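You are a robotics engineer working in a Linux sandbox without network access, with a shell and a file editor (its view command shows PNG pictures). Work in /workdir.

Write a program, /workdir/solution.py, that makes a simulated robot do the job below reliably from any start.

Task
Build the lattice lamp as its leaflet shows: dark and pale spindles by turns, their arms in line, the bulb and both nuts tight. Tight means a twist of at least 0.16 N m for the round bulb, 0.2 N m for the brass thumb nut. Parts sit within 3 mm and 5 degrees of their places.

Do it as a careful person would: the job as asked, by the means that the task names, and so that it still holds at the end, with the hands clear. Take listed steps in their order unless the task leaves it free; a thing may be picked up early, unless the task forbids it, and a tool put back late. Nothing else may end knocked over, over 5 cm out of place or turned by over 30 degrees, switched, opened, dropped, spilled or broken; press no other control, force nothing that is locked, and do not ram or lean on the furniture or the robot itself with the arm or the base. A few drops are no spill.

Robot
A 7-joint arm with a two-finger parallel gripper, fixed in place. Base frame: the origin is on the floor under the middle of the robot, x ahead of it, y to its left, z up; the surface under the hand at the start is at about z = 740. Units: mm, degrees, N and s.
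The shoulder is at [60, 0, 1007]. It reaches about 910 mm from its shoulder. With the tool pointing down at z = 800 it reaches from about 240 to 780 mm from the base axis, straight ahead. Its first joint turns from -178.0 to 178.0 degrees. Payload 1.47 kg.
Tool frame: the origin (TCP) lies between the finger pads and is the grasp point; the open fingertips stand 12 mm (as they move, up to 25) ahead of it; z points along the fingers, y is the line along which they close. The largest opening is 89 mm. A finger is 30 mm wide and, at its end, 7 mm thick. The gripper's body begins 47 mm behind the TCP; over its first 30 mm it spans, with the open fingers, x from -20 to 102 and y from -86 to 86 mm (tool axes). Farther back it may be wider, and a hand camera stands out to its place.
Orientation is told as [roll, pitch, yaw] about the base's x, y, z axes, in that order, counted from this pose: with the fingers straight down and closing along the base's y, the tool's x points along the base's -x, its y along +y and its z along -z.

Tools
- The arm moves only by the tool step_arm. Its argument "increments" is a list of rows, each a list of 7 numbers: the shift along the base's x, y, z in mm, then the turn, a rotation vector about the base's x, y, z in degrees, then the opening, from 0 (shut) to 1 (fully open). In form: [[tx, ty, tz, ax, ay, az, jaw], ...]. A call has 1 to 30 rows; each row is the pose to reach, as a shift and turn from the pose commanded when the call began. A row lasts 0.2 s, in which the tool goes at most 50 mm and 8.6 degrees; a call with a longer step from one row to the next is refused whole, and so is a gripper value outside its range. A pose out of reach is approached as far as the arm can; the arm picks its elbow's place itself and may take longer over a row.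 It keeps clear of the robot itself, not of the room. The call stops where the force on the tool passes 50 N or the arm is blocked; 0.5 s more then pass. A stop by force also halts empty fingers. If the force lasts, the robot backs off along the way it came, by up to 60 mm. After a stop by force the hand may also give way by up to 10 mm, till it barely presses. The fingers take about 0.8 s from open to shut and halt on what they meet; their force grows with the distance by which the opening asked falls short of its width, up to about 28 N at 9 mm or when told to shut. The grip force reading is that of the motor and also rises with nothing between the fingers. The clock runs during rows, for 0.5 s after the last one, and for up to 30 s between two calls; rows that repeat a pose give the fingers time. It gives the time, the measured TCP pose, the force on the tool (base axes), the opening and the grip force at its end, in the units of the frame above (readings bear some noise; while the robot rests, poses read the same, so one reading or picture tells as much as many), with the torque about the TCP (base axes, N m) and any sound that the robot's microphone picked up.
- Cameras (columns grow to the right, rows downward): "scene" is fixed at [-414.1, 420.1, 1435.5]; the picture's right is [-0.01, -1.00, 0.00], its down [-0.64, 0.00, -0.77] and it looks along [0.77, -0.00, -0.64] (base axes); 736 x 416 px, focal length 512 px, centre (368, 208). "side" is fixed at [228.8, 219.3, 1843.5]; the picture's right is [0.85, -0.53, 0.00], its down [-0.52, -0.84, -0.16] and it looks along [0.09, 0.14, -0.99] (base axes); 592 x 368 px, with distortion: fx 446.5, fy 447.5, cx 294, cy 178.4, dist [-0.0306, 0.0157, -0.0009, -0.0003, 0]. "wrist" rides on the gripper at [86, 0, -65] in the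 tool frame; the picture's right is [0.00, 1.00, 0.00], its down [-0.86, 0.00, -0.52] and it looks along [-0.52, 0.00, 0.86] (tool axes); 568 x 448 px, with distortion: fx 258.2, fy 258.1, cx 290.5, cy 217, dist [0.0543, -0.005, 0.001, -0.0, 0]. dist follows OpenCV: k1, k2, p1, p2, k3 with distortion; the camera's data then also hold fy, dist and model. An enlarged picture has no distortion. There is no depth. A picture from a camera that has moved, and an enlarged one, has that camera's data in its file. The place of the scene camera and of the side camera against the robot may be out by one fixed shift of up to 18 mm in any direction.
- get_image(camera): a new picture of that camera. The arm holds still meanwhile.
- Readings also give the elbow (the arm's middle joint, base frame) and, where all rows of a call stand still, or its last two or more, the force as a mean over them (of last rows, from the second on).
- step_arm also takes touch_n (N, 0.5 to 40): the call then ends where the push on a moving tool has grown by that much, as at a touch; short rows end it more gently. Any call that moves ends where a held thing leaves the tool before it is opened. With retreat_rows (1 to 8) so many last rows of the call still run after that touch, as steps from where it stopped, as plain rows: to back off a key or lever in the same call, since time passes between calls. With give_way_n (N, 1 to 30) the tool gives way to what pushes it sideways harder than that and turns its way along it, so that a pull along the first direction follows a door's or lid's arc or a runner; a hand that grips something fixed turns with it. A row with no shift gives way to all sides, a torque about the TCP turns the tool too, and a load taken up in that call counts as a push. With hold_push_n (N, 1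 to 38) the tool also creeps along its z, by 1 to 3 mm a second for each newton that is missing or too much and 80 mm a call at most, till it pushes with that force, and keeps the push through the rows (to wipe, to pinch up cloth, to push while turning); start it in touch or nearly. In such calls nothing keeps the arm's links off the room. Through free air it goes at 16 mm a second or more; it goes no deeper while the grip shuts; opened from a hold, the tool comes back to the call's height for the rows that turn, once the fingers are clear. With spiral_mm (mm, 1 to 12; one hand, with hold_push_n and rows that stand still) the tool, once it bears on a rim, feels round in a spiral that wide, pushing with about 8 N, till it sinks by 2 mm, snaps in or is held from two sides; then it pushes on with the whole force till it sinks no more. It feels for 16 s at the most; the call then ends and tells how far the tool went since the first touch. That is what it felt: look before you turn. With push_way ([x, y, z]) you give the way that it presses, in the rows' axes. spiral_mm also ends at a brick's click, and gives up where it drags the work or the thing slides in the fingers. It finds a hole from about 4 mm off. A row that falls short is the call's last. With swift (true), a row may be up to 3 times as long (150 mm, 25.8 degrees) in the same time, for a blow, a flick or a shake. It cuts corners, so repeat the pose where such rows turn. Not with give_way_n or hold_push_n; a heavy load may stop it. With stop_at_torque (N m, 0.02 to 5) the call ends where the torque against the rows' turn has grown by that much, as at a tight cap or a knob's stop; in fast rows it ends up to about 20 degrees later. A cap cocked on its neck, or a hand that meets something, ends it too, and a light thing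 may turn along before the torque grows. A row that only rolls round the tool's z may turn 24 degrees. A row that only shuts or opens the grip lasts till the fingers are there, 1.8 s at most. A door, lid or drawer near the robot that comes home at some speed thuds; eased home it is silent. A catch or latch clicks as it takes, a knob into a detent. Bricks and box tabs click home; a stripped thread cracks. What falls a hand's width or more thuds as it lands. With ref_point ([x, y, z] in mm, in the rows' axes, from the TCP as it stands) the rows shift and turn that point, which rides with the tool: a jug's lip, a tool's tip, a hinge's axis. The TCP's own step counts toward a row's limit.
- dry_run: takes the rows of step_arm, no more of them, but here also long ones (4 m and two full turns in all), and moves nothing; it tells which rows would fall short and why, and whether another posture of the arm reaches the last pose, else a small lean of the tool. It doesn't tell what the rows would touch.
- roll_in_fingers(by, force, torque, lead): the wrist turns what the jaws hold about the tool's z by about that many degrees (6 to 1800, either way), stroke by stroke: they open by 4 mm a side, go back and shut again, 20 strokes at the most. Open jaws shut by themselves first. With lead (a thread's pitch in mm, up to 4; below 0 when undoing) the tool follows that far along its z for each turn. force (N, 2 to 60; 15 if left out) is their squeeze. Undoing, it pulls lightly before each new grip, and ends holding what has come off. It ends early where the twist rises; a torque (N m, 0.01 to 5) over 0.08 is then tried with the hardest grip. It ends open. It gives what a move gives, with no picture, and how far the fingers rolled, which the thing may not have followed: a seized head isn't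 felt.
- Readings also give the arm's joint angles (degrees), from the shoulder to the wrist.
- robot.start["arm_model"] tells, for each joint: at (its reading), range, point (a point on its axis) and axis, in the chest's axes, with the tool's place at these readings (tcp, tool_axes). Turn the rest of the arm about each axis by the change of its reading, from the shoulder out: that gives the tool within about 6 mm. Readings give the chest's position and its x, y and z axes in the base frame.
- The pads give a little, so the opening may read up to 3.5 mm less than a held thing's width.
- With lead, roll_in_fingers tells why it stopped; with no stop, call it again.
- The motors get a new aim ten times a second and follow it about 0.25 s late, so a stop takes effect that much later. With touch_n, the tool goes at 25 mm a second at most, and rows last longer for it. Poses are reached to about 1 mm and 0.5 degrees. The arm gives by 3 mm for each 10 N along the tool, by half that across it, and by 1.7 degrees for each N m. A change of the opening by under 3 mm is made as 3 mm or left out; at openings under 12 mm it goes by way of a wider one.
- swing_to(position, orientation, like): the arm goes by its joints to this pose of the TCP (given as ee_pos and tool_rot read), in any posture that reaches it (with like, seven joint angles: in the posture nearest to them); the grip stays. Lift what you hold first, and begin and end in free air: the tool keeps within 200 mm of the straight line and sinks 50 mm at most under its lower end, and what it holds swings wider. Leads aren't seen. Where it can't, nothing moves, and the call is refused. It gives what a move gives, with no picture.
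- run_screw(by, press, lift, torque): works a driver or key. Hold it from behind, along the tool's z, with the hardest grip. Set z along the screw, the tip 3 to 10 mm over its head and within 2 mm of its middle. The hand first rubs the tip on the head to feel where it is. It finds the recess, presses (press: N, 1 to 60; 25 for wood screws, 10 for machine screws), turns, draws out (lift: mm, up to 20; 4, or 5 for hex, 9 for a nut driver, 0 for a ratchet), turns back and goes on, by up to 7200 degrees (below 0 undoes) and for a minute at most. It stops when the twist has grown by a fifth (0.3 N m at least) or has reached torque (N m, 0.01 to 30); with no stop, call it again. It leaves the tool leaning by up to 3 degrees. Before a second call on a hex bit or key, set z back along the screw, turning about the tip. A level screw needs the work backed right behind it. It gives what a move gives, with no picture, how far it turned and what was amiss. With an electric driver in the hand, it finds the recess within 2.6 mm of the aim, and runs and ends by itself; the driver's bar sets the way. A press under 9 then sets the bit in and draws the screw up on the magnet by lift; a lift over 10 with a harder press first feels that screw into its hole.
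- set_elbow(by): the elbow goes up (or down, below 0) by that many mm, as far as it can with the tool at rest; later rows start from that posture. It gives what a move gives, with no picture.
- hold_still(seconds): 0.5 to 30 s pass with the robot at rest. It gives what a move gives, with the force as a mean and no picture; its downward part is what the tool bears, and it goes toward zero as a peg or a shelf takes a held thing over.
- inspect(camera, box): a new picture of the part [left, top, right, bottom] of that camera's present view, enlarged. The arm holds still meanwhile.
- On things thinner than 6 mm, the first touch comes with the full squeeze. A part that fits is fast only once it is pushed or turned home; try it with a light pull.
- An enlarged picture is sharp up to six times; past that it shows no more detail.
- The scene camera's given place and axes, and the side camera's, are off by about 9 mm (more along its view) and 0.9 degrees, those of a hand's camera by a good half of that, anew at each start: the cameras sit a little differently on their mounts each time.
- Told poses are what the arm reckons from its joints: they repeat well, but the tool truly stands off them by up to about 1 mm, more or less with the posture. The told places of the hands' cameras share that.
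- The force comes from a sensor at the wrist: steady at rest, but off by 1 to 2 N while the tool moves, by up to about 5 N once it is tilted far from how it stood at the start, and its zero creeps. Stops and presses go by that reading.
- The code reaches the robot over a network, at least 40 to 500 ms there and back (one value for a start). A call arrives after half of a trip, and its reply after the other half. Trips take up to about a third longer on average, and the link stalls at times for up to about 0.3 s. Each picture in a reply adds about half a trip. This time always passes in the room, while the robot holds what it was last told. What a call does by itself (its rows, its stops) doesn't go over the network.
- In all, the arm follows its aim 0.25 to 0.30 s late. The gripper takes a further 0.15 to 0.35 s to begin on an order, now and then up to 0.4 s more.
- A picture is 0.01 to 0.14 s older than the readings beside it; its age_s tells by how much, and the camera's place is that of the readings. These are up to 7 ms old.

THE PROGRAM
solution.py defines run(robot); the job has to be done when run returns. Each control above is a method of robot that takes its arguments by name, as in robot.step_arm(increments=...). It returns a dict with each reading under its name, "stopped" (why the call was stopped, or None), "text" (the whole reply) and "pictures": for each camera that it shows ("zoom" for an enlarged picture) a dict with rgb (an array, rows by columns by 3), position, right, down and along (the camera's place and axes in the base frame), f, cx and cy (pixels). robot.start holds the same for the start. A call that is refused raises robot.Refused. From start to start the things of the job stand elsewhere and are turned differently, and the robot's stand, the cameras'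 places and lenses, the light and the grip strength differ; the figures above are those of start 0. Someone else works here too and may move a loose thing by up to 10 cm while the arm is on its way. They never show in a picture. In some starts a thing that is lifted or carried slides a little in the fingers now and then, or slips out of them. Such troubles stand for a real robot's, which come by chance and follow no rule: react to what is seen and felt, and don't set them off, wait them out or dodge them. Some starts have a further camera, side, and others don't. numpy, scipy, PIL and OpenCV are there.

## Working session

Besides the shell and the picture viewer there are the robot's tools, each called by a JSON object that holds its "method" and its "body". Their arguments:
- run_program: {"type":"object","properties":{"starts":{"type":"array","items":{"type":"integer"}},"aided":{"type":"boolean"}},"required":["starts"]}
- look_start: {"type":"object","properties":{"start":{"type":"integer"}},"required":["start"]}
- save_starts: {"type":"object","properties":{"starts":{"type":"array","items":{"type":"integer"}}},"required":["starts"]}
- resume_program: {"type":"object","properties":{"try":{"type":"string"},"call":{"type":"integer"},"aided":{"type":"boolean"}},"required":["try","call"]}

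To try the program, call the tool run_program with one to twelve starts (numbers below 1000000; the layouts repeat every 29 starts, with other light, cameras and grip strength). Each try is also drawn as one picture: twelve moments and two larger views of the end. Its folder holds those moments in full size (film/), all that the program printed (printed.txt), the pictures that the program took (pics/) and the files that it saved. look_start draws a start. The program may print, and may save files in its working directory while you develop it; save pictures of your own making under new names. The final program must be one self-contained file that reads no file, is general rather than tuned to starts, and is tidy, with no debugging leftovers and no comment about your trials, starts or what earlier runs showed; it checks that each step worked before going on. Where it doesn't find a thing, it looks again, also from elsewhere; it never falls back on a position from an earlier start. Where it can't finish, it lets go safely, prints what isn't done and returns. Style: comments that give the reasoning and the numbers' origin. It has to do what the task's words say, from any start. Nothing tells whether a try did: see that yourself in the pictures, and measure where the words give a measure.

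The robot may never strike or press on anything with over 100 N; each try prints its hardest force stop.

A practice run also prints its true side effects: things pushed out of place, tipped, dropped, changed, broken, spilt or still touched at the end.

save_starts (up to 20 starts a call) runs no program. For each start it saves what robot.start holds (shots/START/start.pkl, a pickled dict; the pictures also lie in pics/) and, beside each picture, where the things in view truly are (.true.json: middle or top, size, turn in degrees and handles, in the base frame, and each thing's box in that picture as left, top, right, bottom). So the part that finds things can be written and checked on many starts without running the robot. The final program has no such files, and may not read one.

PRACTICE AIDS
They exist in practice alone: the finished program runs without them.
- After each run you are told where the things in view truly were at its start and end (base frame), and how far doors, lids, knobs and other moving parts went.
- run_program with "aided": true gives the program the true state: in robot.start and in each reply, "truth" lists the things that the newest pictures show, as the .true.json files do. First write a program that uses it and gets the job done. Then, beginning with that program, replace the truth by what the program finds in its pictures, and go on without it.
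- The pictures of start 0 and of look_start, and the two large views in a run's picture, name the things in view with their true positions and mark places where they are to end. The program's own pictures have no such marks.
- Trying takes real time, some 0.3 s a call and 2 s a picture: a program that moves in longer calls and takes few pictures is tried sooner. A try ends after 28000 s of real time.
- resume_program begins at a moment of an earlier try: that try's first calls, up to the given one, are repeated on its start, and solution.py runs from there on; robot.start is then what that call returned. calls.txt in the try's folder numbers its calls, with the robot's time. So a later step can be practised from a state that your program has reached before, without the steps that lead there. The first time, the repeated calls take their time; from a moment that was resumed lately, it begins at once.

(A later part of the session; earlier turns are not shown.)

```bash
cd /workdir; cat src/80_build.py
```

```text
# ---------------------------------------------------------------------------
# Building the lamp.
# ---------------------------------------------------------------------------
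# A place gives a part's pose in the plinth's frame, the heights over it at which the part meets a hole
# or rod, and the pose against it in which the hand's work on the part ends.
Place = collections.namedtuple('Place', 'name kind pose entries before', defaults=((), np.eye(4)))
THREADS = {'bulb': (2.8, .16), 'nut': (1.25, .2)}       # lead, and the twist that the task asks for
PATIENCE = 10       # hitches at one place; a search in vain counts as two more
MIDDLE_RAIL = shift(0, ROW, BAR_TOP + POST_LENGTH)


class Builder(Worker):
    """Works through the leaflet."""

    def __init__(self, robot):
        super().__init__(robot)
        self.places = []
        self.tight = set()      # the names of the places whose thread was felt to be tight
        self.askew = []         # the built-in spindles whose arms were last seen out of line

    def read_leaflet(self):
        """The leaflet's steps in their order."""
        def away(x):
            return np.linalg.norm((apply(self.table.plinth.pose, [x, ROW, 0]) - self.arm.shoulder)[:2])

        # The hand leans away from the rods and toward the robot, so outer and far spindles go first.
        holes = sorted(range(-2, 3), key=lambda k: (abs(k) < 2, -away(k * PITCH)))
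        rods = (('left', -ROD_X), ('right', ROD_X))
        places = [Place('bulb', 'bulb', shift(0, SOCKET_Y, 56.4), (SOCKET_TOP - 64.4,), shift(z=8.))]
        for level, rail_name, floor, colours in (('lower', 'middle rail', BAR_TOP, ('dark', 'pale')),
                                                 ('upper', 'top rail', MIDDLE_RAIL[2, 3] + 20, ('pale', 'dark'))):
            places += [Place(f'{level} {side} post', 'post', shift(x, ROW, floor), (ROD_TOP - floor,)) for side, x in rods]
            places += [Place(f'{level} spindle {k + 3}', colours[k % 2] + ' spindle',
                             shift(k * PITCH, ROW, floor - TENON), (TENON,)) for k in holes]
            places.append(Place(rail_name, rail_name, shift(0, ROW, floor + POST_LENGTH),
                                (ROD_TOP - floor - POST_LENGTH, TENON)))
        places += [Place(f'{side} nut', 'nut', shift(x, ROW, 202.), (), shift(z=7.)) for side, x in rods]
        # The finger behind the top rail needs the panel leaning back, so it is let go 6 mm over the slot's floor.
        self.places = places + [Place('panel', 'panel', shift(0, SLOT_Y, SLOT_FLOOR), (SLOT_TOP - SLOT_FLOOR - 6.,),
                                      shift(z=10.) @ turn('x', -3.) @ shift(z=-4.))]

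    def undone(self):
        return [place for place in self.places if all(thing.place != place.name for thing in self.table.things)]

    def layer(self, place):
        """The posts and spindles that stand free when this place's turn has come."""
        before = itertools.takewhile(lambda other: other is not place, self.places)
        return list(itertools.takewhile(lambda other: other.name.startswith(('lower', 'upper')), list(before)[::-1]))

    def goal(self, place):
        """What carries the place, and the part's pose there."""
        plinth = self.table.plinth
        if place.name.startswith('upper spindle'):
            rail = self.table.all('middle rail')[0]
            return rail, twin(rail.kind, rail.pose, plinth.pose) @ inverse(MIDDLE_RAIL) @ place.pose
        return plinth, plinth.pose @ place.pose

    @staticmethod
    def hover(place):
        """The height over its goal at which a part is looked at: clear of its neighbours' arms, or of the rod."""
        return max(place.entries, default=0.) + (28. if 'spindle' in place.kind else 14.)

    def plan(self, place, things, begun=None):
        """The best plan for getting one of the things into the place; any that have fallen on or by the plinth go first."""
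        base, goal = self.goal(place)
        for group in ([thing for thing in things if self.table.over_plinth(thing.centre, 45. * (thing.lean > 20))], things):
            for planned in (lambda thing: self.planner.plan(thing, goal @ place.before, base, self.hover(place), begun),
                            lambda thing: self.planner.rescue(thing, Relief(self.table.others(thing)), begun),
                            self.planner.stroke):
                plans = [plan for plan in map(planned, group) if np.isfinite(plan.cost)]
                if plans:
                    return min(plans, key=lambda plan: plan.cost)
        raise Hitch('no grip has room', things[0].centre) if things else Hitch('no such part is to be seen')

    def fetch(self, place):
        """Take a part for the place, planning anew on what a close look shows."""
        arm, table = self.arm, self.table
        for panel in table.loose('panel') if place.kind == 'panel' else ():
            views = self.study(panel.centre, 130., 3)
            fit(panel, views, table.others(panel), FREE, (8., 6., 4., 3., 2.))
            table.find_lean(panel, views, 7.)
            self.confirm(panel, views)
        plan = self.plan(place, table.loose(place.kind))
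        for last in (False, False, True):
            if not plan.grip:
                self.rake(plan)
            tool, centre = plan.source @ plan.grip.tool, plan.thing.centre
            arm.set_opening(plan.grip.gap if plan.grip.rough else max(grip.gap for grip in grips(place.kind)) + 3.)
            self.travel(shift(z=60) @ tool)
            view = self.look(plan.thing)
            if last:        # two poses may take turns at being a little better
                plan = plan._replace(source=shift(*plan.thing.centre - centre) @ plan.source)
            else:
                plan = self.plan(place, [plan.thing], plan.grip)
            if plan.grip and arm.steps(tool, plan.source @ plan.grip.tool, 15., 12.) < 1:
                self.take(plan, view)
                return plan
        raise Hitch('the looks do not agree')

    def slot_in(self, goal):
        """The slot is barely longer than the panel, so one corner goes in first and is drawn to the slot's end."""
        arm = self.arm

        def at(along, height, tilt=3.):
            corner = goal @ shift(90.)
            return (shift(z=height) @ corner @ shift(along, across) @ turn('y', tilt) @ inverse(corner)
                    @ goal @ inverse(self.in_hand))

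        def resisted(tool, mm):
            self.press(tool, mm, 4.)
            touched = arm.reply['stopped']
            arm.rest()
            return touched or abs((arm.torque - torque) @ tool[:3, 1]) > .18 or arm.force[2] - force[2] > 2.

        # The slot's mouth lies 11 mm over the goal and takes the panel from 1.6 mm off; the stops at its ends reach to 7.
        for across in (0., 2., -2., 4., -4.):
            self.check(arm.glide(at(-7., 15.), 6.))
            arm.rest()
            force, torque = arm.force, arm.torque
            if not resisted(at(-7., 1.5), 1.5):
                break
            self.check(arm.glide(at(-7., 15.), 6.))
        else:
            raise Hitch('the panel does not go in')
        for along in np.arange(-4., 8., 1.2):
            if resisted(at(along, 1.5), 1.5):
                break
        if resisted(at(along - 1., 0., 0.), 1.5) and resisted(at(along - 2., 0., 0.), 1.5):
            raise Hitch('an end of the panel is caught')

    def put_panel(self, place, plan):
        """The panel can't be laid aside, so after a miss it is squared up on the table and brought anew."""
        for attempt in range(4):
            if attempt or not plan.final:
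                self.change_grip(grips('panel')[0])
            base, goal = self.goal(place)
            goal = self.planner.rate(Relief(self.table.others(self.held)), 'panel', goal @ place.before, [self.grip], 30.)[1][0]
            try:
                return self.slot_in(self.carry(plan._replace(base=base, goal=goal), self.hover(place)))
            except Hitch as hitch:
                if not self.held or attempt == 3:
                    raise
                print(f'{place.name}: {hitch}')
                self.rise()

    def centre_nut(self, goal):
        """Set the nut on the rod's tip, and follow the push on it until it sits centred; beside the tip the push lasts."""
        for _ in range(5):
            push = self.lower(goal, ())
            if np.linalg.norm(push[:2]) < 2.:
                return
            goal = shift(*.6 * unit(push[:2])) @ goal
            self.check(self.arm.glide(shift(z=3.) @ self.arm.pose, 2.))
        raise Hitch('the nut does not find the rod')

    def start_thread(self):
        """The fingers roll about the tool's axis, so a part that has slid is turned till its thread holds, and taken anew."""
        arm, axis = self.arm, shift(*self.held.pose[:3, 3])
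        self.check(arm.glide(axis @ turn('z', -45.) @ inverse(axis) @ arm.aim, 12.))
        arm.set_opening(self.grip.gap)
        self.in_hand = inverse(self.grip.tool)
        self.check(arm.glide(axis @ turn('z', bearing(self.held.pose[:3, 0])) @ self.grip.tool, 6.))

    def take_on_thread(self, place, things):
        """Put the fingers round a part that already stands on its thread; gives the plan for it."""
        arm, plan = self.arm, self.plan(place, things)
        start, self.grip = plan.goal @ plan.grip.tool, plan.grip
        tool = shift(z=(plan.thing.pose - plan.goal)[2, 3]) @ start
        arm.set_opening(plan.grip.gap)
        self.travel(shift(z=20.) @ tool)
        self.check(arm.glide(tool, 5., touch_n=6.))
        if place.kind == 'nut':
            # A nut that missed the thread has slid down the rod; a light pull brings only such a one back to the tip.
            arm.set_opening(0.)
            arm.rest()
            self.press(shift(z=.5) @ start, .6, 3.)
        self.in_hand = inverse(plan.grip.tool)
        return plan

    def tighten(self, place):
        """Screw the part in the fingers down until the wrist feels the twist, with some to spare."""
        arm = self.arm
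        if arm.steps(self.in_hand, inverse(self.grip.tool), 2.5, 1.5) > 1:
            self.start_thread()
        lead, twist_asked = THREADS[place.kind]
        spare = 1.4
        height, lowest = arm.pose[2, 3], (self.goal(place)[1] @ self.grip.tool)[2, 3]
        for _ in range(int(10. / lead) + 3):        # the threads are 8 mm long
            stopped = arm.command('roll_in_fingers', by=360, force=15, torque=spare * twist_asked, lead=lead)
            if 'rose to the torque' in (stopped or ''):
                self.tight.add(place.name)
                break
            if 'nothing' in (stopped or ''):
                break
            spare = 1.15 if stopped else spare
            # The hand creeps up or down from stroke to stroke, so it is brought back to where the part must be.
            height = max(height - lead, lowest)
            if abs(arm.pose[2, 3] - height) > 1.5:
                arm.jaw = arm.opening / FULL_OPENING
                self.check(arm.glide(shift(z=height - arm.pose[2, 3]) @ arm.pose, 3., touch_n=6.))

    def right_panel(self, place):
        """The slot lets the panel lean so far that its middle is 4.7 mm off.  Upright it stays so, but
        a nudge often sends it over to the other side, so it is looked at after each one."""
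        arm, goal, opening, height = self.arm, self.goal(place)[1], 64., 2 * SHAPES['panel'].centre[2]
        # The rear finger works between the crest and a nut; the other one passes in front of the lattice.
        tools = [goal @ hand_pose((x, -opening / 2, height + fingertip(opening)), heading)
                 for x, heading in ((70., 0.), (-70., 180.))]
        tool = tools[self.planner.easiest([shift(z=65.) @ tool for tool in tools], opening) or 0]

        def at(back, up):
            """The pose with the rear pad's tip so far from the middle of the upright panel's top edge."""
            return shift(*back * goal[:3, 1] + up * UP) @ tool

        arm.set_opening(opening)
        self.travel(at(14., 65.))
        for nudge in range(30):
            self.check(arm.glide(at(14., 9.), 5., touch_n=4.))
            self.robot.hold_still(seconds=2.)       # it rocks for a while
            panel = self.sight(place, [self.picture(Thing('panel', goal), 14.)])
            edge = apply(inverse(goal) @ panel.pose, height * UP)[1] if panel else 0.
            if abs(edge) < 4.6:
                return
            if edge > 0:
                # It tips onto its foot by itself once its top edge is within 3 mm of upright.
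                self.check(arm.glide(at(14., -5.), 3., touch_n=3.))
                self.check(arm.glide(at(3.6 - .5 * (nudge % 4), -5.), .5))
            else:
                # No finger fits between it and the rail, so the fingertip bears on its edge and takes it along.
                self.check(arm.glide(at(edge - 2.5, 5.), 5., touch_n=4.))
                self.press(at(edge - 2.5, -4.), .6, 3.)
                for way in (-.6 * UP, (2.5 - edge) * goal[:3, 1], 5. * UP):
                    self.check(arm.glide(shift(*way) @ arm.aim, 1.))

    def push_flat(self, spindle, yaw):
        """Square a spindle that is turned by the yaw with a light push of the shut fingertips; tells if they had room.

        Their 14 mm wide edge bears on the block's face; where the spindle is turned far, on the bead of its nearer arm."""
        arm, far = self.arm, abs(yaw) > 20.
        # The hand leans away from the rail; its leading corner lies 16 mm aside and 2 mm behind the tips.
        tools = [(side[:3, 1], side @ hand_pose((np.copysign(14. * far, yaw), 8.75, 40.), 90. * np.sign(tilt), tilt)
                  @ shift(16. * np.sign(tilt), 0, 2. - fingertip(0.)))
                 for side in (spindle.pose, spindle.pose @ turn('z', 180.)) for tilt in (28, 33, 40, 50, 60, -40, -50, -60)]
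        starts, nears, ends = ([shift(*mm * outward) @ tool for outward, tool in tools] for mm in (16., 11., -2.5 if far else -5.))
        k = self.planner.easiest(starts, 2., [tool for _, tool in tools])
        if k is None:
            return False
        arm.set_opening(0.)
        self.travel(starts[k])
        self.check(arm.glide(nears[k], 3., touch_n=3.))
        self.press(ends[k], .5, 4.5)
        self.check(arm.glide(starts[k], 3.))
        return True

    def line_up_arms(self):
        """A spindle between the rails may turn while the nuts are put on."""
        table = self.table
        for pushes in range(6):
            views, yaws = self.study(apply(table.plinth.pose, MIDDLE_RAIL[:3, 3] + 10. * UP), 110., 4), {}
            for spindle in table.all('dark spindle') + table.all('pale spindle'):
                seen, others = Thing(spindle.kind, spindle.pose), table.others(spindle)
                turned = [Thing(seen.kind, seen.pose @ turn('z', yaw)) for yaw in range(-88, 89, 8)]
                seen.pose = max(turned, key=lambda trial: evidence(trial, views, others)).pose
                best_of(seen, [seen.pose @ turn('z', yaw) for yaw in range(-8, 9, 4)], np.zeros((1, 3)), views, others, 1.)
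                fit(seen, views, others, doubt([1., 1., .5, .5, .5, 5.]), (1.2, .7, .5, .4, .3))
                yaws[spindle] = wrap(2 * bearing((inverse(spindle.pose) @ seen.pose)[:3, 0])) / 2
            # The pictures tell a spindle's turn to about 1.5 degrees.
            self.askew = [spindle for spindle in yaws if abs(yaws[spindle]) > (3.3 if pushes < 2 else 4.2)]
            if pushes == 5 or not any([self.push_flat(spindle, yaws[spindle]) for spindle in self.askew]):
                return

    def install(self, place):
        """Get a part into the place and see that it sits there."""
        goal = self.goal(place)[1]
        started = [thing for thing in self.table.loose(place.kind)
                   if place.kind in THREADS and np.linalg.norm((thing.pose - goal)[:2, 3]) < 7.]
        if started:
            plan = self.take_on_thread(place, started)
        else:
            for _ in range(3):
                plan = self.fetch(place)
                if plan.final or place.kind == 'panel':
                    break
                if plan.grip.rough:
                    self.lay_down()
                    raise Hitch('the part was laid in the open and is looked for anew')
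                self.stand(plan)
            else:
                raise Hitch('the part cannot be brought to a grip that fits')
            if place.kind == 'panel':
                self.put_panel(place, plan)
            elif place.kind == 'nut':
                self.deliver(plan, self.hover(place), self.centre_nut)
            else:
                self.deliver(plan, self.hover(place), lambda goal: self.lower(goal, place.entries))
        if place.kind in THREADS:
            self.tighten(place)
        plan.thing.pose = self.goal(place)[1]
        self.release(plan.thing.pose)
        if place.kind == 'panel':
            if self.askew:      # on its stand the panel may have been in the way
                self.line_up_arms()
            self.right_panel(place)
            views = self.study(plan.thing.centre, 130., 3)
        elif place.kind in THREADS:     # screwing may drag the lamp along
            views = self.study_lamp(place)
        else:
            views = [self.picture(plan.thing, 10.)]
            align(views[0], self.table.landmarks(plan.thing), self.table.things)
        if not self.judge(place, views):
            raise Hitch('the part is not seen to sit right', goal[:3, 3])

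    def study_lamp(self, place):
        """Pictures of the lamp up to this place, to which the plinth is fitted anew."""
        return self.study(apply(self.table.plinth.pose, [0., ROW / 2, place.pose[2, 3] / 2 + 40.]), 170., 4, lamp_moved=True)

    def sight(self, place, views):
        """The part at or near the place as the pictures show it, if they show one."""
        table, goal = self.table, self.goal(place)[1]
        thing = Thing(place.kind, goal)
        table.things = [other for other in table.things
                        if other.kind != thing.kind or np.linalg.norm(other.centre - thing.centre) > 20.]
        if place.kind == 'panel':
            table.find_lean(thing, views, 3.5)
        else:
            best_of(thing, [goal], np.arange(0., 11., 1.5)[:, None] * UP, views, table.things, 1.)
            spreads = [.3, .3, 3., .1, .1, .1] if place.kind in THREADS else [1.5, 1.5, 1.5, 1.5, 1.5, 2.]
            fit(thing, views, table.things, doubt(spreads))
            if 'spindle' in thing.kind:
                table.find_arms(thing, views, .04)
        share = match(thing, views, table.things)[0]
        wedged = Thing(place.kind, goal)
        if share < .5 and 'spindle' in thing.kind and len(views) > 1 and table.find_wedged(wedged, views):
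            thing = wedged
        elif share < (THERE if len(views) > 1 else .5):
            return None
        table.things.append(thing)
        return thing

    def judge(self, place, views):
        """Tell whether a part sits right at the place; one that only sits near it counts as loose."""
        thing, goal = self.sight(place, views), self.goal(place)[1]
        if not thing:
            return False
        # Within the task's 3 mm and 5 degrees, less what the pictures may be out by.  The panel is
        # judged at its foot, as taking it out again would not cure a lean; a spindle's last degrees
        # of turn are pushed out once the nuts are on.
        mark, most = (np.zeros(3), 4.6) if place.kind == 'panel' else (thing.shape.centre, 3.2)
        seen = twin(thing.kind, thing.pose, goal)
        off = np.linalg.norm(apply(seen, mark) - apply(goal, mark))
        turned = angle_between(seen[:3, 0], goal[:3, 0]) if len(symmetries(thing.kind)) < 24 else 0.
        if off < 2.6 and turned < 7. and angle_between(seen[:3, 2], UP) < most:
            if place.kind not in THREADS or place.name in self.tight:
                thing.place, thing.pose = place.name, goal
        return bool(thing.place)

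    def check_layer(self, rail):
        """Before a rail shuts them in, see that the posts and spindles still sit right."""
        spot = apply(self.table.plinth.pose @ rail.pose, [0, 0, -25.])
        views = self.study(spot, 130., 3)
        if not all([self.judge(place, views) for place in self.layer(rail)]):
            raise Hitch('a part under it does not sit right', spot)

    def recover(self, place, spot):
        """After a hitch: get clear with an empty hand, and see how things stand where it happened."""
        table = self.table
        self.empty_hand()
        views = []
        if table.over_plinth(spot, 60.):
            views = self.study_lamp(place)
            for other in self.layer(place) + [place]:
                self.judge(other, views)
        table.review(views + self.study(spot, 170., 5), spot, 140.)     # things are moved by 100 mm at most
        self.search(PARTS)

    def empty_hand(self):
        if self.held:
            self.set_down()
        if not self.arm.jaw:
            self.arm.set_opening(self.arm.opening + 12.)
        self.rise()

    def build(self):
        """Work through the places; after a hitch, put things in order and go on from the first one undone."""
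        hitches = collections.Counter()
        upset = spot = None
        while self.undone() and max(hitches.values(), default=0) < PATIENCE:
            place = upset or self.undone()[0]
            try:
                if upset:
                    self.recover(place, spot)
                    hitches[place.name] += 2 * (place in self.undone() and not self.table.loose(place.kind))
                else:
                    if 'rail' in place.kind:
                        self.check_layer(place)
                    elif place.kind == 'panel' and hitches[place.name] < 3:
                        self.line_up_arms()
                    self.install(place)
                upset = None
            except (Hitch, self.robot.Refused) as hitch:
                print(f'{place.name}: {hitch}')
                hitches[place.name] += 1
                upset, spot = place, getattr(hitch, 'spot', None)
                spot = np.r_[(self.arm.pose[:3, 3] if spot is None else spot)[:2], TABLE + 20.]


def run(robot):
    builder = Builder(robot)
    try:
        builder.survey()
        builder.read_leaflet()
        builder.build()
        builder.empty_hand()
    except (Hitch, robot.Refused) as hitch:
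        print(f'stopped: {hitch}')
    undone = [place.name for place in builder.undone()] + [f'arms of {spindle.place}' for spindle in builder.askew]
    if not builder.places:
        print('nothing is built')
    elif undone:
        print('not done: ' + ', '.join(undone))
    else:
        print('the lamp is built')
```

```bash
cd /workdir; grep -v '^  #' runs/044_start9/log.txt | tail -n 130 | cut -c1-200
```

```text
judge 1089 upper spindle 3 True 0.64/633 [0.0, 0.0, -0.2, 0.1, -0.0, -0.0] TRUE [0.4, 1.2, 1.2] tilt 0 vs 0.1 yaw 0.5
judge 1089 upper spindle 4 True 0.60/627 [-0.6, 0.5, -0.2, 0.2, -0.0, -1.4] TRUE [0.6, 1.1, 1.3] tilt 0 vs 0.2 yaw 1.8
judge 1089 upper spindle 1 True 0.64/585 [-0.2, 0.1, -0.1, -0.0, 0.1, 1.4] TRUE [0.4, 0.4, 1.1] tilt 0 vs 0.1 yaw -1.0
judge 1089 upper spindle 5 True 0.61/597 [-0.1, 0.4, 0.0, 0.1, 0.2, -0.5] TRUE [0.7, 0.5, 1.0] tilt 0 vs 0.3 yaw 0.9
judge 1089 upper right post True 0.67/553 [-0.1, -0.2, 0.6, -0.2, 0.0, -0.0] TRUE [0.5, 1.2, 0.6] tilt 0 vs 0.2
judge 1089 upper left post True 0.66/538 [0.1, -0.1, -0.1, 0.1, 0.2, -0.0] TRUE [0.1, -0.4, 1.2] tilt 0 vs 0.2
CHECKPOINT 1089 BUILD top rail t 2126.4
plan top rail cost 0.9 tilt 15 final True take [390.5, 251.0, 771.2, 180.0, 15.0, -11.6] put [511.2, 373.6, 955.9, 180.0, 15.0, -40.4] 0.2s
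look 1094 top rail 0.83/508 [0.9, -1.5, -0.7, 0.0, 0.0, 0.9] 
plan top rail cost -1.6 tilt 15 final True take [391.4, 249.6, 770.5, -180.0, 15.0, -10.7] put [511.2, 373.6, 955.9, 180.0, 15.0, -40.4] 0.0s
take 1098 0.81/1068 [-0.5, 0.0, -0.5, 0.0, 0.1, 0.0]  w 27.9
in hand 1106 0.74/399 0.74/399 0.74/399 0.75/399 0.74/399 [0.0, 0.0, 0.0, 0.0, -0.0, 0.0]  
refit plinth 0.77/141 [-0.7, 0.1, -0.0, -0.0, 0.0, 0.0]
lowered [0.7, 0.3, -0.0] calls 7
judge 1118 top rail True 0.89/621 [0.1, 0.4, 0.8, 0.1, 0.1, -0.0] 
CHECKPOINT 1118 BUILD left nut t 2173.9
plan left nut cost 0.8 tilt 0 final True take [507.6, 43.8, 767.3, -180.0, -0.0, -45.0] put [427.2, 444.5, 975.2, 180.0, 0.0, -40.4] 0.1s
look 1123 nut 0.97/331 [0.2, -0.3, -0.4, -0.0, 0.0, 0.0] 
plan left nut cost -1.7 tilt 0 final True take [507.8, 43.5, 767.0, 180.0, 0.0, -45.0] put [427.2, 444.5, 975.2, 180.0, 0.0, -40.4] 0.0s
take 1127 0.96/735 [-0.2, 0.2, -0.5, -0.1, 0.1, 0.1]  w 26.0
in hand 1135 0.93/208 0.93/208 0.93/206 0.93/206 0.93/208 [0.0, 0.0, 0.0, 0.0, 0.0, 0.0]  
refit plinth 0.79/12 [0.2, 0.1, 0.0, -0.0, 0.0, -0.0]
lowered [0.2, 0.1, 0.8] calls 3
    TEXT fingers rolled: 360.0 | strokes: 3
    TEXT fingers rolled: 360.0 | strokes: 3
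    TEXT fingers rolled: 360.0 | strokes: 3
    TEXT fingers rolled: 360.0 | strokes: 3
    TEXT fingers rolled: 360.0 | strokes: 3
    TEXT fingers rolled: 316.0 | strokes: 4 | stopped: the twist at the wrist rose to the torque asked for
refit plinth 0.65/2195 [0.7, -0.7, 0.0, -0.0, -0.0, 0.0]
judge 1163 left nut True 0.78/327 [0.1, 0.2, 0.5, -0.0, -0.0, 0.0] 
CHECKPOINT 1163 BUILD right nut t 2417.8
plan right nut cost 0.9 tilt 0 final True take [484.3, 115.2, 767.3, -180.0, 0.0, -60.0] put [585.0, 310.5, 975.2, 180.0, -0.0, -55.4] 0.0s
look 1168 nut 0.96/331 [0.6, -0.4, -0.5, 0.0, -0.0, 0.0] 
plan right nut cost -1.6 tilt 0 final True take [484.8, 114.8, 766.8, -180.0, 0.0, -60.0] put [585.0, 310.5, 975.2, 180.0, -0.0, -55.4] 0.0s
take 1172 0.93/737 [-0.0, -0.1, 0.2, -0.1, -0.0, -0.1]  w 26.0
PRINT DROPPED nut [584.8, 310.8, 988.6]
PRINT right nut: the part slipped out
CHECKPOINT 1179 RECOVER right nut t 2449.2
TRUTH [(' plinth', [534.0, 410.0, 845.0], 0), ('spindle', [534.0, 355.0, 895.0], 0), ('spindle', [479.0, 402.0, 895.0], 180), ('spindle', [562.0, 332.0, 813.0], 0), ('spindle', [452.0, 425.0, 813.0], 
refit plinth 0.66/2188 [-0.1, -0.1, 0.2, -0.0, -0.0, 0.1]
judge 1198 right nut False 0.19/325 [-0.0, -0.0, 4.9, -0.0, 0.0, -0.0] 
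recognise 5s missing {'nut': 1} gone []
  rejected [('nut', 0.18, [513.0, 163.0, 749.0]), ('nut', 0.16, [517.0, 163.0, 750.0]), ('nut', 0.16, [512.0, 169.0, 753.0])]
recognise 3s missing {} gone []
+ nut 0.39/-0.65 [516.0, 169.0, 753.0] lean 90 
  rejected []
CHECKPOINT 1239 BUILD right nut t 2562.7
FORCED STROKE 0.0 [500.4, 171.9, 790.6, -170.0, 0.0, 150.0]
PRINT RAKED nut [516.0, 169.0, 753.0] lean 90 by [29.0, 6.0, 0.0]
PRINT right nut: the part was drawn into the open and is looked for anew
CHECKPOINT 1246 RECOVER right nut t 2587.9
TRUTH [(' plinth', [534.0, 410.0, 845.0], 0), ('spindle', [534.0, 355.0, 895.0], 0), ('spindle', [479.0, 402.0, 895.0], 180), ('spindle', [562.0, 332.0, 813.0], 0), ('spindle', [507.0, 378.0, 813.0], 
recognise 5s missing {} gone []
+ nut 0.31/-0.58 [528.0, 165.0, 753.0] lean 90 
  rejected [('nut', 0.01, [752.0, 375.0, 753.0]), ('nut', 0.0, [752.0, 372.0, 752.0])]
CHECKPOINT 1269 BUILD right nut t 2623.8
plan right nut cost 7.0 tilt 72 final False take [528.5, 168.6, 773.5, 180.0, -18.0, -90.6] put [483.9, 203.4, 772.6, 180.0, 36.0, -60.0] 0.3s
look 1274 nut 0.67/425 [0.1, 0.5, -0.7, 0.1, 0.1, -1.8] 
plan right nut cost 4.4 tilt 72 final False take [529.1, 169.1, 772.9, 179.9, -17.9, -92.4] put [483.9, 203.4, 772.6, 180.0, 36.0, -60.0] 0.3s
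take 1278 0.71/992 [0.1, 0.4, -0.9, 0.3, -0.0, 0.1]  w 25.3
in hand 1285 0.56/257 0.56/257 0.65/253 0.83/254 0.83/254 [-0.7, 1.0, -0.3, 4.0, 2.4, -0.0] ACCEPTED 
lowered [-0.4, -0.2, -2.3] calls 4
PRINT right nut: the nut was tipped up and is looked for anew
CHECKPOINT 1292 RECOVER right nut t 2664.5
TRUTH [(' plinth', [534.0, 410.0, 845.0], 0), ('spindle', [534.0, 355.0, 895.0], 0), ('spindle', [479.0, 402.0, 895.0], 180), ('spindle', [562.0, 332.0, 813.0], 0), ('spindle', [452.0, 425.0, 813.0], 
recognise 5s missing {} gone []
+ nut 0.35/0.62 [481.0, 203.0, 752.0] lean 0 
  rejected []
CHECKPOINT 1317 BUILD right nut t 2708.1
plan right nut cost 0.8 tilt 0 final True take [481.5, 203.4, 767.4, -180.0, -0.0, -0.0] put [585.0, 310.7, 975.4, 179.9, -0.0, 4.7] 0.0s
look 1322 nut 0.97/331 [0.4, 0.6, -0.3, 0.0, 0.0, -0.0] 
plan right nut cost -1.7 tilt 0 final True take [481.9, 204.0, 767.1, -180.0, 0.0, -0.0] put [585.0, 310.7, 975.4, 179.9, -0.0, 4.7] 0.0s
take 1326 0.95/731 [-0.2, -0.0, -0.4, 0.0, 0.0, -0.0]  w 25.6
in hand 1335 0.91/206 0.91/206 0.92/206 0.92/206 0.91/206 [0.0, 0.0, 0.0, 0.0, 0.0, 0.0]  
refit plinth 0.79/103 [0.4, 0.5, 0.0, 0.0, -0.0, -0.0]
lowered [0.1, -0.1, 0.7] calls 3
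    TEXT fingers rolled: 360.0 | strokes: 4
    TEXT fingers rolled: 360.0 | strokes: 4
    TEXT fingers rolled: 360.0 | strokes: 4
    TEXT fingers rolled: 360.0 | strokes: 4
    TEXT fingers rolled: 360.0 | strokes: 4
    TEXT fingers rolled: 360.0 | strokes: 4
    TEXT fingers rolled: 10.0 | strokes: 2 | stopped: the twist at the wrist rose to the torque asked for
refit plinth 0.65/2110 [-0.5, -0.5, 0.1, 0.0, -0.0, 0.0]
judge 1366 right nut True 0.75/325 [0.3, -0.1, 0.4, 0.0, 0.0, 0.0] 
PUSHED FLAT lower spindle 3 3.4
PUSHED FLAT lower spindle 1 6.1
PUSHED FLAT lower spindle 5 -13.7
PUSHED FLAT lower spindle 4 -79.5
PUSHED FLAT lower spindle 1 4.1
PUSHED FLAT lower spindle 4 -79.0
PUSHED FLAT lower spindle 5 -4.6
PUSHED FLAT lower spindle 4 -78.7
PUSHED FLAT lower spindle 4 -81.3
PUSHED FLAT lower spindle 4 -82.5
arms 3.4(-1.1) 6.1(0.2) -13.7(2.0) 1.4(-2.1) -2.2(2.5) 1.3(0.0) -79.5(-0.2) -0.3(0.6) 1.2(-0.9) -0.8(1.1)
arms 0.4(-0.1) 4.1(-0.8) -1.6(-0.1) 1.6(-2.2) -0.1(0.4) 1.0(0.4) -79.0(-0.7) -0.2(0.5) 1.4(-1.1) -0.6(0.9)
arms 0.2(0.1) 1.1(0.2) -4.6(2.9) 1.3(-2.0) -0.7(1.1) 1.6(-0.3) -78.7(1.0) 0.2(0.1) 1.5(-1.2) -0.7(1.0)
arms -0.3(0.6) 1.3(0.0) -1.1(1.4) 1.3(-2.0) -2.6(2.9) 1.5(-0.2) -81.3(-0.4) 0.0(0.3) 1.0(-0.7) -1.2(1.5)
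arms 0.1(0.2) 1.0(0.3) -0.8(1.1) 0.9(-1.6) -2.4(2.7) 1.6(-0.3) -82.5(1.9) 0.5(-0.2) 1.7(-1.4) -0.7(1.0)
arms 0.7(-0.4) 1.4(-0.1) -2.6(2.9) 1.3(-2.0) -2.5(2.8) 1.3(-0.0) -78.7(-0.0) 0.2(0.1) 1.7(-1.4) -1.0(1.3)
CHECKPOINT 1531 BUILD panel t 3416.0
confirm panel 0.69/877 [760.5, 253.9, 752.2, 3.2, 0.4, 129.8]
plan panel cost 9.2 tilt 60 final False take [733.1, 299.5, 896.4, -173.5, 60.2, 135.4] put [489.9, 254.1, 884.7, 180.0, 60.0, -30.0] 0.1s
look 1549 panel 0.83/222 [1.4, 1.2, -0.1, 0.3, -0.4, 0.1] 
plan panel cost 6.6 tilt 60 final False take [733.5, 299.8, 896.3, -174.5, 60.2, 134.7] put [489.9, 254.1, 884.7, 180.0, 60.0, -30.0] 0.1s
take 1553 0.81/413 [-0.3, -0.2, -0.0, -0.1, 0.2, 0.1]  w 2.9
lowered [0.2, -1.1, 0.3] calls 3
along panel 1578 0.77/209 change in panel axes [14.3, 0.1, -6.1, 0.1, -5.6, -0.0]
refit plinth 0.67/344 [-0.3, 0.3, -0.0, 0.0, 0.0, 0.0]
PUSHED FLAT lower spindle 4 -78.0
PUSHED FLAT lower spindle 4 -80.3
PUSHED FLAT lower spindle 4 -80.0
PUSHED FLAT lower spindle 4 -80.1
PUSHED FLAT lower spindle 4 -82.7
arms 0.6(-0.3) 1.4(-0.1) -0.3(0.6) 0.5(-1.2) -2.8(3.1) 1.5(-0.2) -78.0(-0.7) 0.2(0.1) 1.7(-1.4) -1.9(2.2)
arms 0.9(-0.6) 1.7(-0.4) -0.2(0.5) 0.5(-1.2) 0.6(-0.3) 0.9(0.4) -80.3(0.6) 0.3(0.0) 2.1(-1.8) -2.1(2.4)
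arms 0.6(-0.3) 1.4(-0.1) -0.1(0.4) 0.3(-1.0) -2.4(2.7) 1.0(0.3) -80.0(-1.7) 0.3(-0.0) 1.8(-1.5) -0.9(1.2)
arms 0.3(0.0) 1.5(-0.2) -0.8(1.1) 0.7(-1.4) -2.2(2.5) 1.3(-0.0) -80.1(-1.6) 0.3(0.0) 1.9(-1.6) -1.8(2.1)
arms 0.5(-0.2) 1.4(-0.1) -0.7(1.0) 0.2(-0.9) -2.7(3.0) 0.8(0.5) -82.7(-1.0) 0.2(0.1) 1.7(-1.3) -0.7(1.0)
arms 0.7(-0.4) 1.5(-0.2) -0.3(0.6) 0.5(-1.2) 1.0(-0.7) 1.0(0.3) -81.4(-0.3) 0.3(-0.0) 1.8(-1.5) -1.4(1.7)
sight panel [-3.0, 0.4, -1.6, -3.6, 0.6, 0.1]
sight panel [3.4, 0.6, 1.9, 3.5, -0.3, -0.1]
sight panel [-2.5, 0.7, -1.5, -3.6, 0.4, 0.0]
sight panel [-2.7, 0.8, -2.6, 0.0, 0.4, -0.0]
sight panel [0.9, -0.7, 0.4, -0.2, -0.3, -0.0]
judge 1786 panel True 0.86/594 [0.1, -0.7, 0.4, -0.3, -0.1, -0.0] 
CHECKPOINT 1786 end t 4014.5
PRINT undone [] ['lower spindle 4']
```

View /workdir/runs/044_start9/film.png

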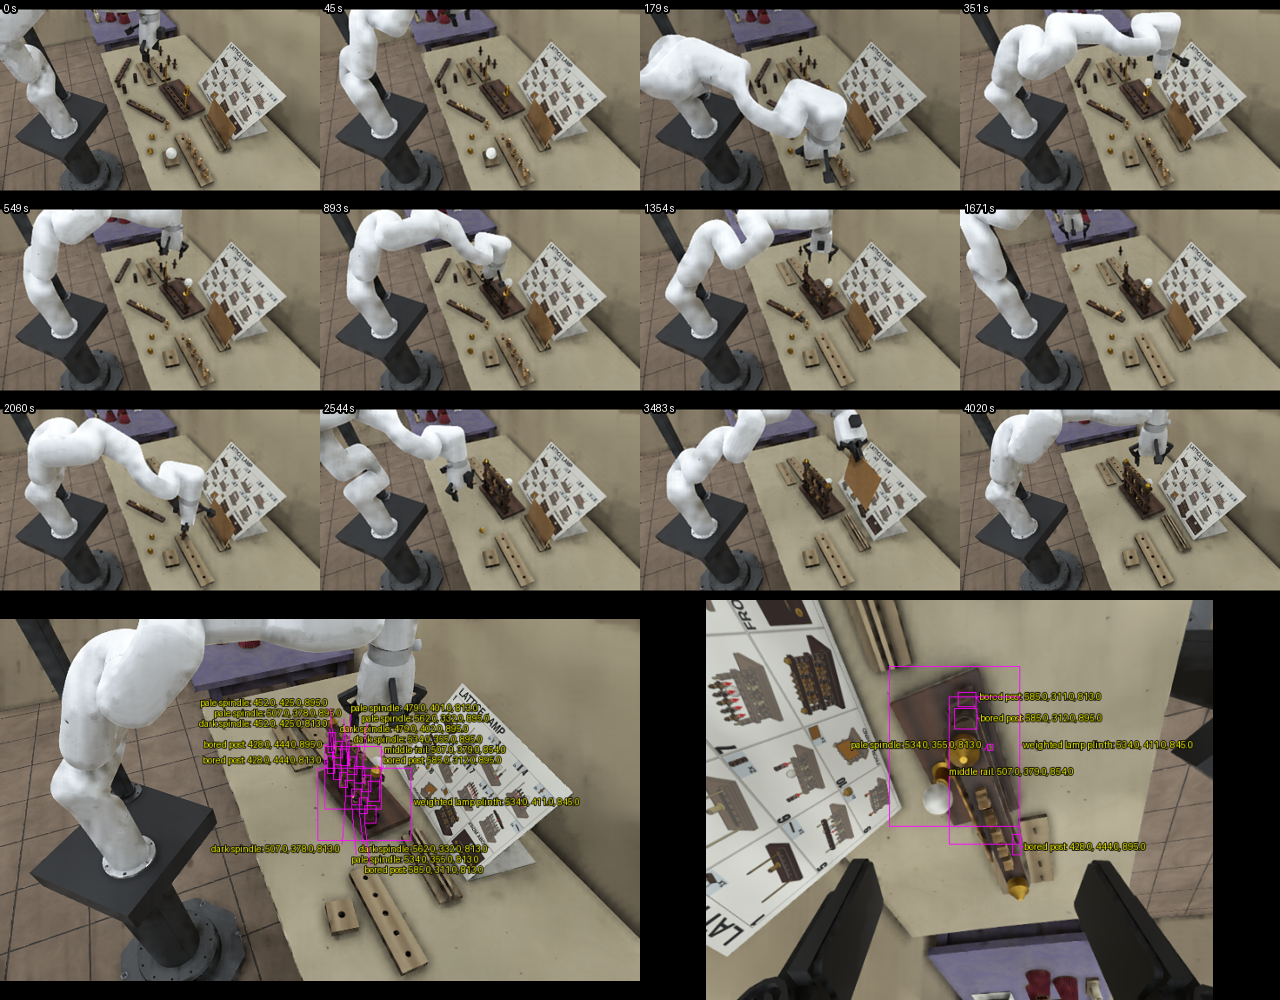

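```bash
cd /workdir; grep -v '^  #' runs/044_start9/log.txt | sed -n '/DROPPED pale/,/BUILD top rail/p' | grep -v -E "^(plan|look|lowered|refit|  rejected|take|in hand)" | cut -c1-330 | head -70
```

```text
PRINT DROPPED pale spindle [520.0, 363.3, 976.9]
PRINT upper spindle 1: the part slipped out
CHECKPOINT 655 RECOVER upper spindle 1 t 1296.2
TRUTH [(' plinth', [534.0, 411.0, 845.0], 0), ('spindle', [562.0, 332.0, 813.0], 0), ('spindle', [452.0, 425.0, 813.0], 0), ('spindle', [507.0, 378.0, 813.0], 0), ('spindle', [534.0, 355.0, 813.0], 0), ('spindle', [479.0, 401.0, 813.0], 0), ('spindle', [594.0, 438.0, 773.0], 90), ('ed post', [428.0, 444.0, 895.0], 0), ('ed post'
judge 664 upper spindle 5 False 0.18/861 [-2.5, 6.9, -0.3, -13.4, -5.7, 37.5] TRUE [-25.0, 16.9, -80.5] tilt 0 vs 14.3 yaw 61.8
judge 675 upper right post True 0.65/801 [-0.1, -0.1, 0.3, -0.3, -0.0, -0.0] TRUE [0.4, 0.1, 0.9] tilt 0 vs 0.3
judge 675 upper left post True 0.66/833 [0.0, -0.1, 0.0, 0.0, 0.3, 0.0] TRUE [0.2, -0.4, 1.1] tilt 0 vs 0.3
judge 675 upper spindle 1 False 0.19/853 [-2.7, 6.4, 0.8, -13.6, 3.0, 45.2] TRUE [29.9, -29.9, -81.6] tilt 0 vs 13.6 yaw -44.1
recognise 33s missing {} gone []
+ pale spindle 0.22/-0.54 [463.0, 235.0, 764.0] lean 90 TRUE [0.9, 0.4, 0.6] tilt 90 vs 90.0 yaw 0.5
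+ pale spindle 0.16/-0.57 [593.0, 437.0, 772.0] lean 90 TRUE [1.0, 0.6, 1.3] tilt 90 vs 89.9 yaw 0.4
CHECKPOINT 695 BUILD upper spindle 5 t 1381.6
FORCED STROKE 0.1 [473.9, 221.0, 798.3, 170.0, 0.0, -30.0]
PRINT RAKED pale spindle [463.0, 235.0, 764.0] lean 90 by [-25.0, -17.0, 0.0]
PRINT upper spindle 5: the part was drawn into the open and is looked for anew
CHECKPOINT 702 RECOVER upper spindle 5 t 1427.5
TRUTH [(' plinth', [534.0, 411.0, 845.0], 0), ('spindle', [562.0, 332.0, 813.0], 0), ('spindle', [452.0, 425.0, 813.0], 0), ('spindle', [507.0, 378.0, 813.0], 0), ('spindle', [535.0, 186.0, 780.0], 0), ('spindle', [462.0, 242.0, 765.0], 90), ('spindle', [534.0, 355.0, 813.0], 0), ('spindle', [479.0, 401.0, 813.0], 0), ('ed post'
recognise 19s missing {} gone []
+ pale spindle 0.30/-0.64 [461.0, 242.0, 765.0] lean 90 TRUE [1.1, -0.3, 0.1] tilt 90 vs 89.8 yaw 0.0
CHECKPOINT 724 BUILD upper spindle 5 t 1463.4
PRINT LAID DOWN [13.1, 636.1, 817.9, 134.3, 0.1, 85.8]
PRINT upper spindle 5: the part was laid in the open and is looked for anew
CHECKPOINT 746 RECOVER upper spindle 5 t 1528.8
TRUTH [('spindle', [30.0, 594.0, 749.0], 90)]
recognise 10s missing {} gone []
+ pale spindle 0.19/-0.53 [31.0, 594.0, 749.0] lean 90 TRUE [-0.6, 0.5, 0.5] tilt 90 vs 90.0 yaw -0.4
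CHECKPOINT 769 BUILD upper spindle 5 t 1565.9
judge 798 upper spindle 5 True 0.87/253 [0.4, 0.2, 0.4, 0.4, 0.9, -0.1] TRUE [0.4, 0.7, 0.7] tilt 0 vs 1.0 yaw 0.4
CHECKPOINT 798 BUILD upper spindle 1 t 1622.8
PRINT upper spindle 1: the fingers did not close on the part
CHECKPOINT 810 RECOVER upper spindle 1 t 1644.1
TRUTH [('spindle', [50.0, 510.0, 749.0], 90)]
recognise 9s missing {} gone []
+ pale spindle 0.21/-0.56 [50.0, 510.0, 749.0] lean 90 TRUE [-0.1, 0.2, 0.3] tilt 90 vs 90.0 yaw -0.3
CHECKPOINT 832 BUILD upper spindle 1 t 1680.3
judge 888 upper spindle 1 True 0.81/252 [-0.6, 0.9, 1.5, -0.8, -0.4, 0.1] TRUE [1.2, -0.2, -0.4] tilt 0 vs 0.9 yaw 0.2
CHECKPOINT 888 BUILD upper spindle 4 t 1778.1
judge 917 upper spindle 4 True 0.82/407 [0.1, -0.2, 1.7, 0.3, -0.1, -0.9] TRUE [0.0, 1.3, -0.6] tilt 0 vs 0.3 yaw 1.3
CHECKPOINT 917 BUILD upper spindle 3 t 1826.3
PRINT LAID DOWN [25.4, 594.8, 809.3, 179.6, 1.7, -25.7]
PRINT upper spindle 3: the part was laid in the open and is looked for anew
CHECKPOINT 939 RECOVER upper spindle 3 t 1867.4
TRUTH [('spindle', [25.0, 596.0, 749.0], 90)]
recognise 11s missing {} gone []
+ pale spindle 0.25/-0.59 [25.0, 595.0, 749.0] lean 90 TRUE [0.2, 0.7, 0.5] tilt 90 vs 90.0 yaw -0.2
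CHECKPOINT 961 BUILD upper spindle 3 t 1905.0
judge 1015 upper spindle 3 True 0.87/525 [-1.4, 0.8, 1.6, -0.1, -0.1, -0.1] TRUE [1.4, -0.0, -0.6] tilt 0 vs 0.1 yaw 0.5
CHECKPOINT 1015 BUILD upper spindle 2 t 1998.5
judge 1073 upper spindle 2 True 0.86/322 [-0.6, 0.9, -0.7, 0.2, 0.6, 1.2] TRUE [1.4, -0.1, 1.7] tilt 0 vs 0.7 yaw -1.8
judge 1089 upper spindle 2 True 0.59/622 [-0.1, 0.3, -0.3, 0.2, -0.0, -0.2] TRUE [0.9, 0.5, 1.3] tilt 0 vs 0.2 yaw -0.3
judge 1089 upper spindle 3 True 0.64/633 [0.0, 0.0, -0.2, 0.1, -0.0, -0.0] TRUE [0.4, 1.2, 1.2] tilt 0 vs 0.1 yaw 0.5
judge 1089 upper spindle 4 True 0.60/627 [-0.6, 0.5, -0.2, 0.2, -0.0, -1.4] TRUE [0.6, 1.1, 1.3] tilt 0 vs 0.2 yaw 1.8
judge 1089 upper spindle 1 True 0.64/585 [-0.2, 0.1, -0.1, -0.0, 0.1, 1.4] TRUE [0.4, 0.4, 1.1] tilt 0 vs 0.1 yaw -1.0
judge 1089 upper spindle 5 True 0.61/597 [-0.1, 0.4, 0.0, 0.1, 0.2, -0.5] TRUE [0.7, 0.5, 1.0] tilt 0 vs 0.3 yaw 0.9
judge 1089 upper right post True 0.67/553 [-0.1, -0.2, 0.6, -0.2, 0.0, -0.0] TRUE [0.5, 1.2, 0.6] tilt 0 vs 0.2
judge 1089 upper left post True 0.66/538 [0.1, -0.1, -0.1, 0.1, 0.2, -0.0] TRUE [0.1, -0.4, 1.2] tilt 0 vs 0.2
CHECKPOINT 1089 BUILD top rail t 2126.4
```

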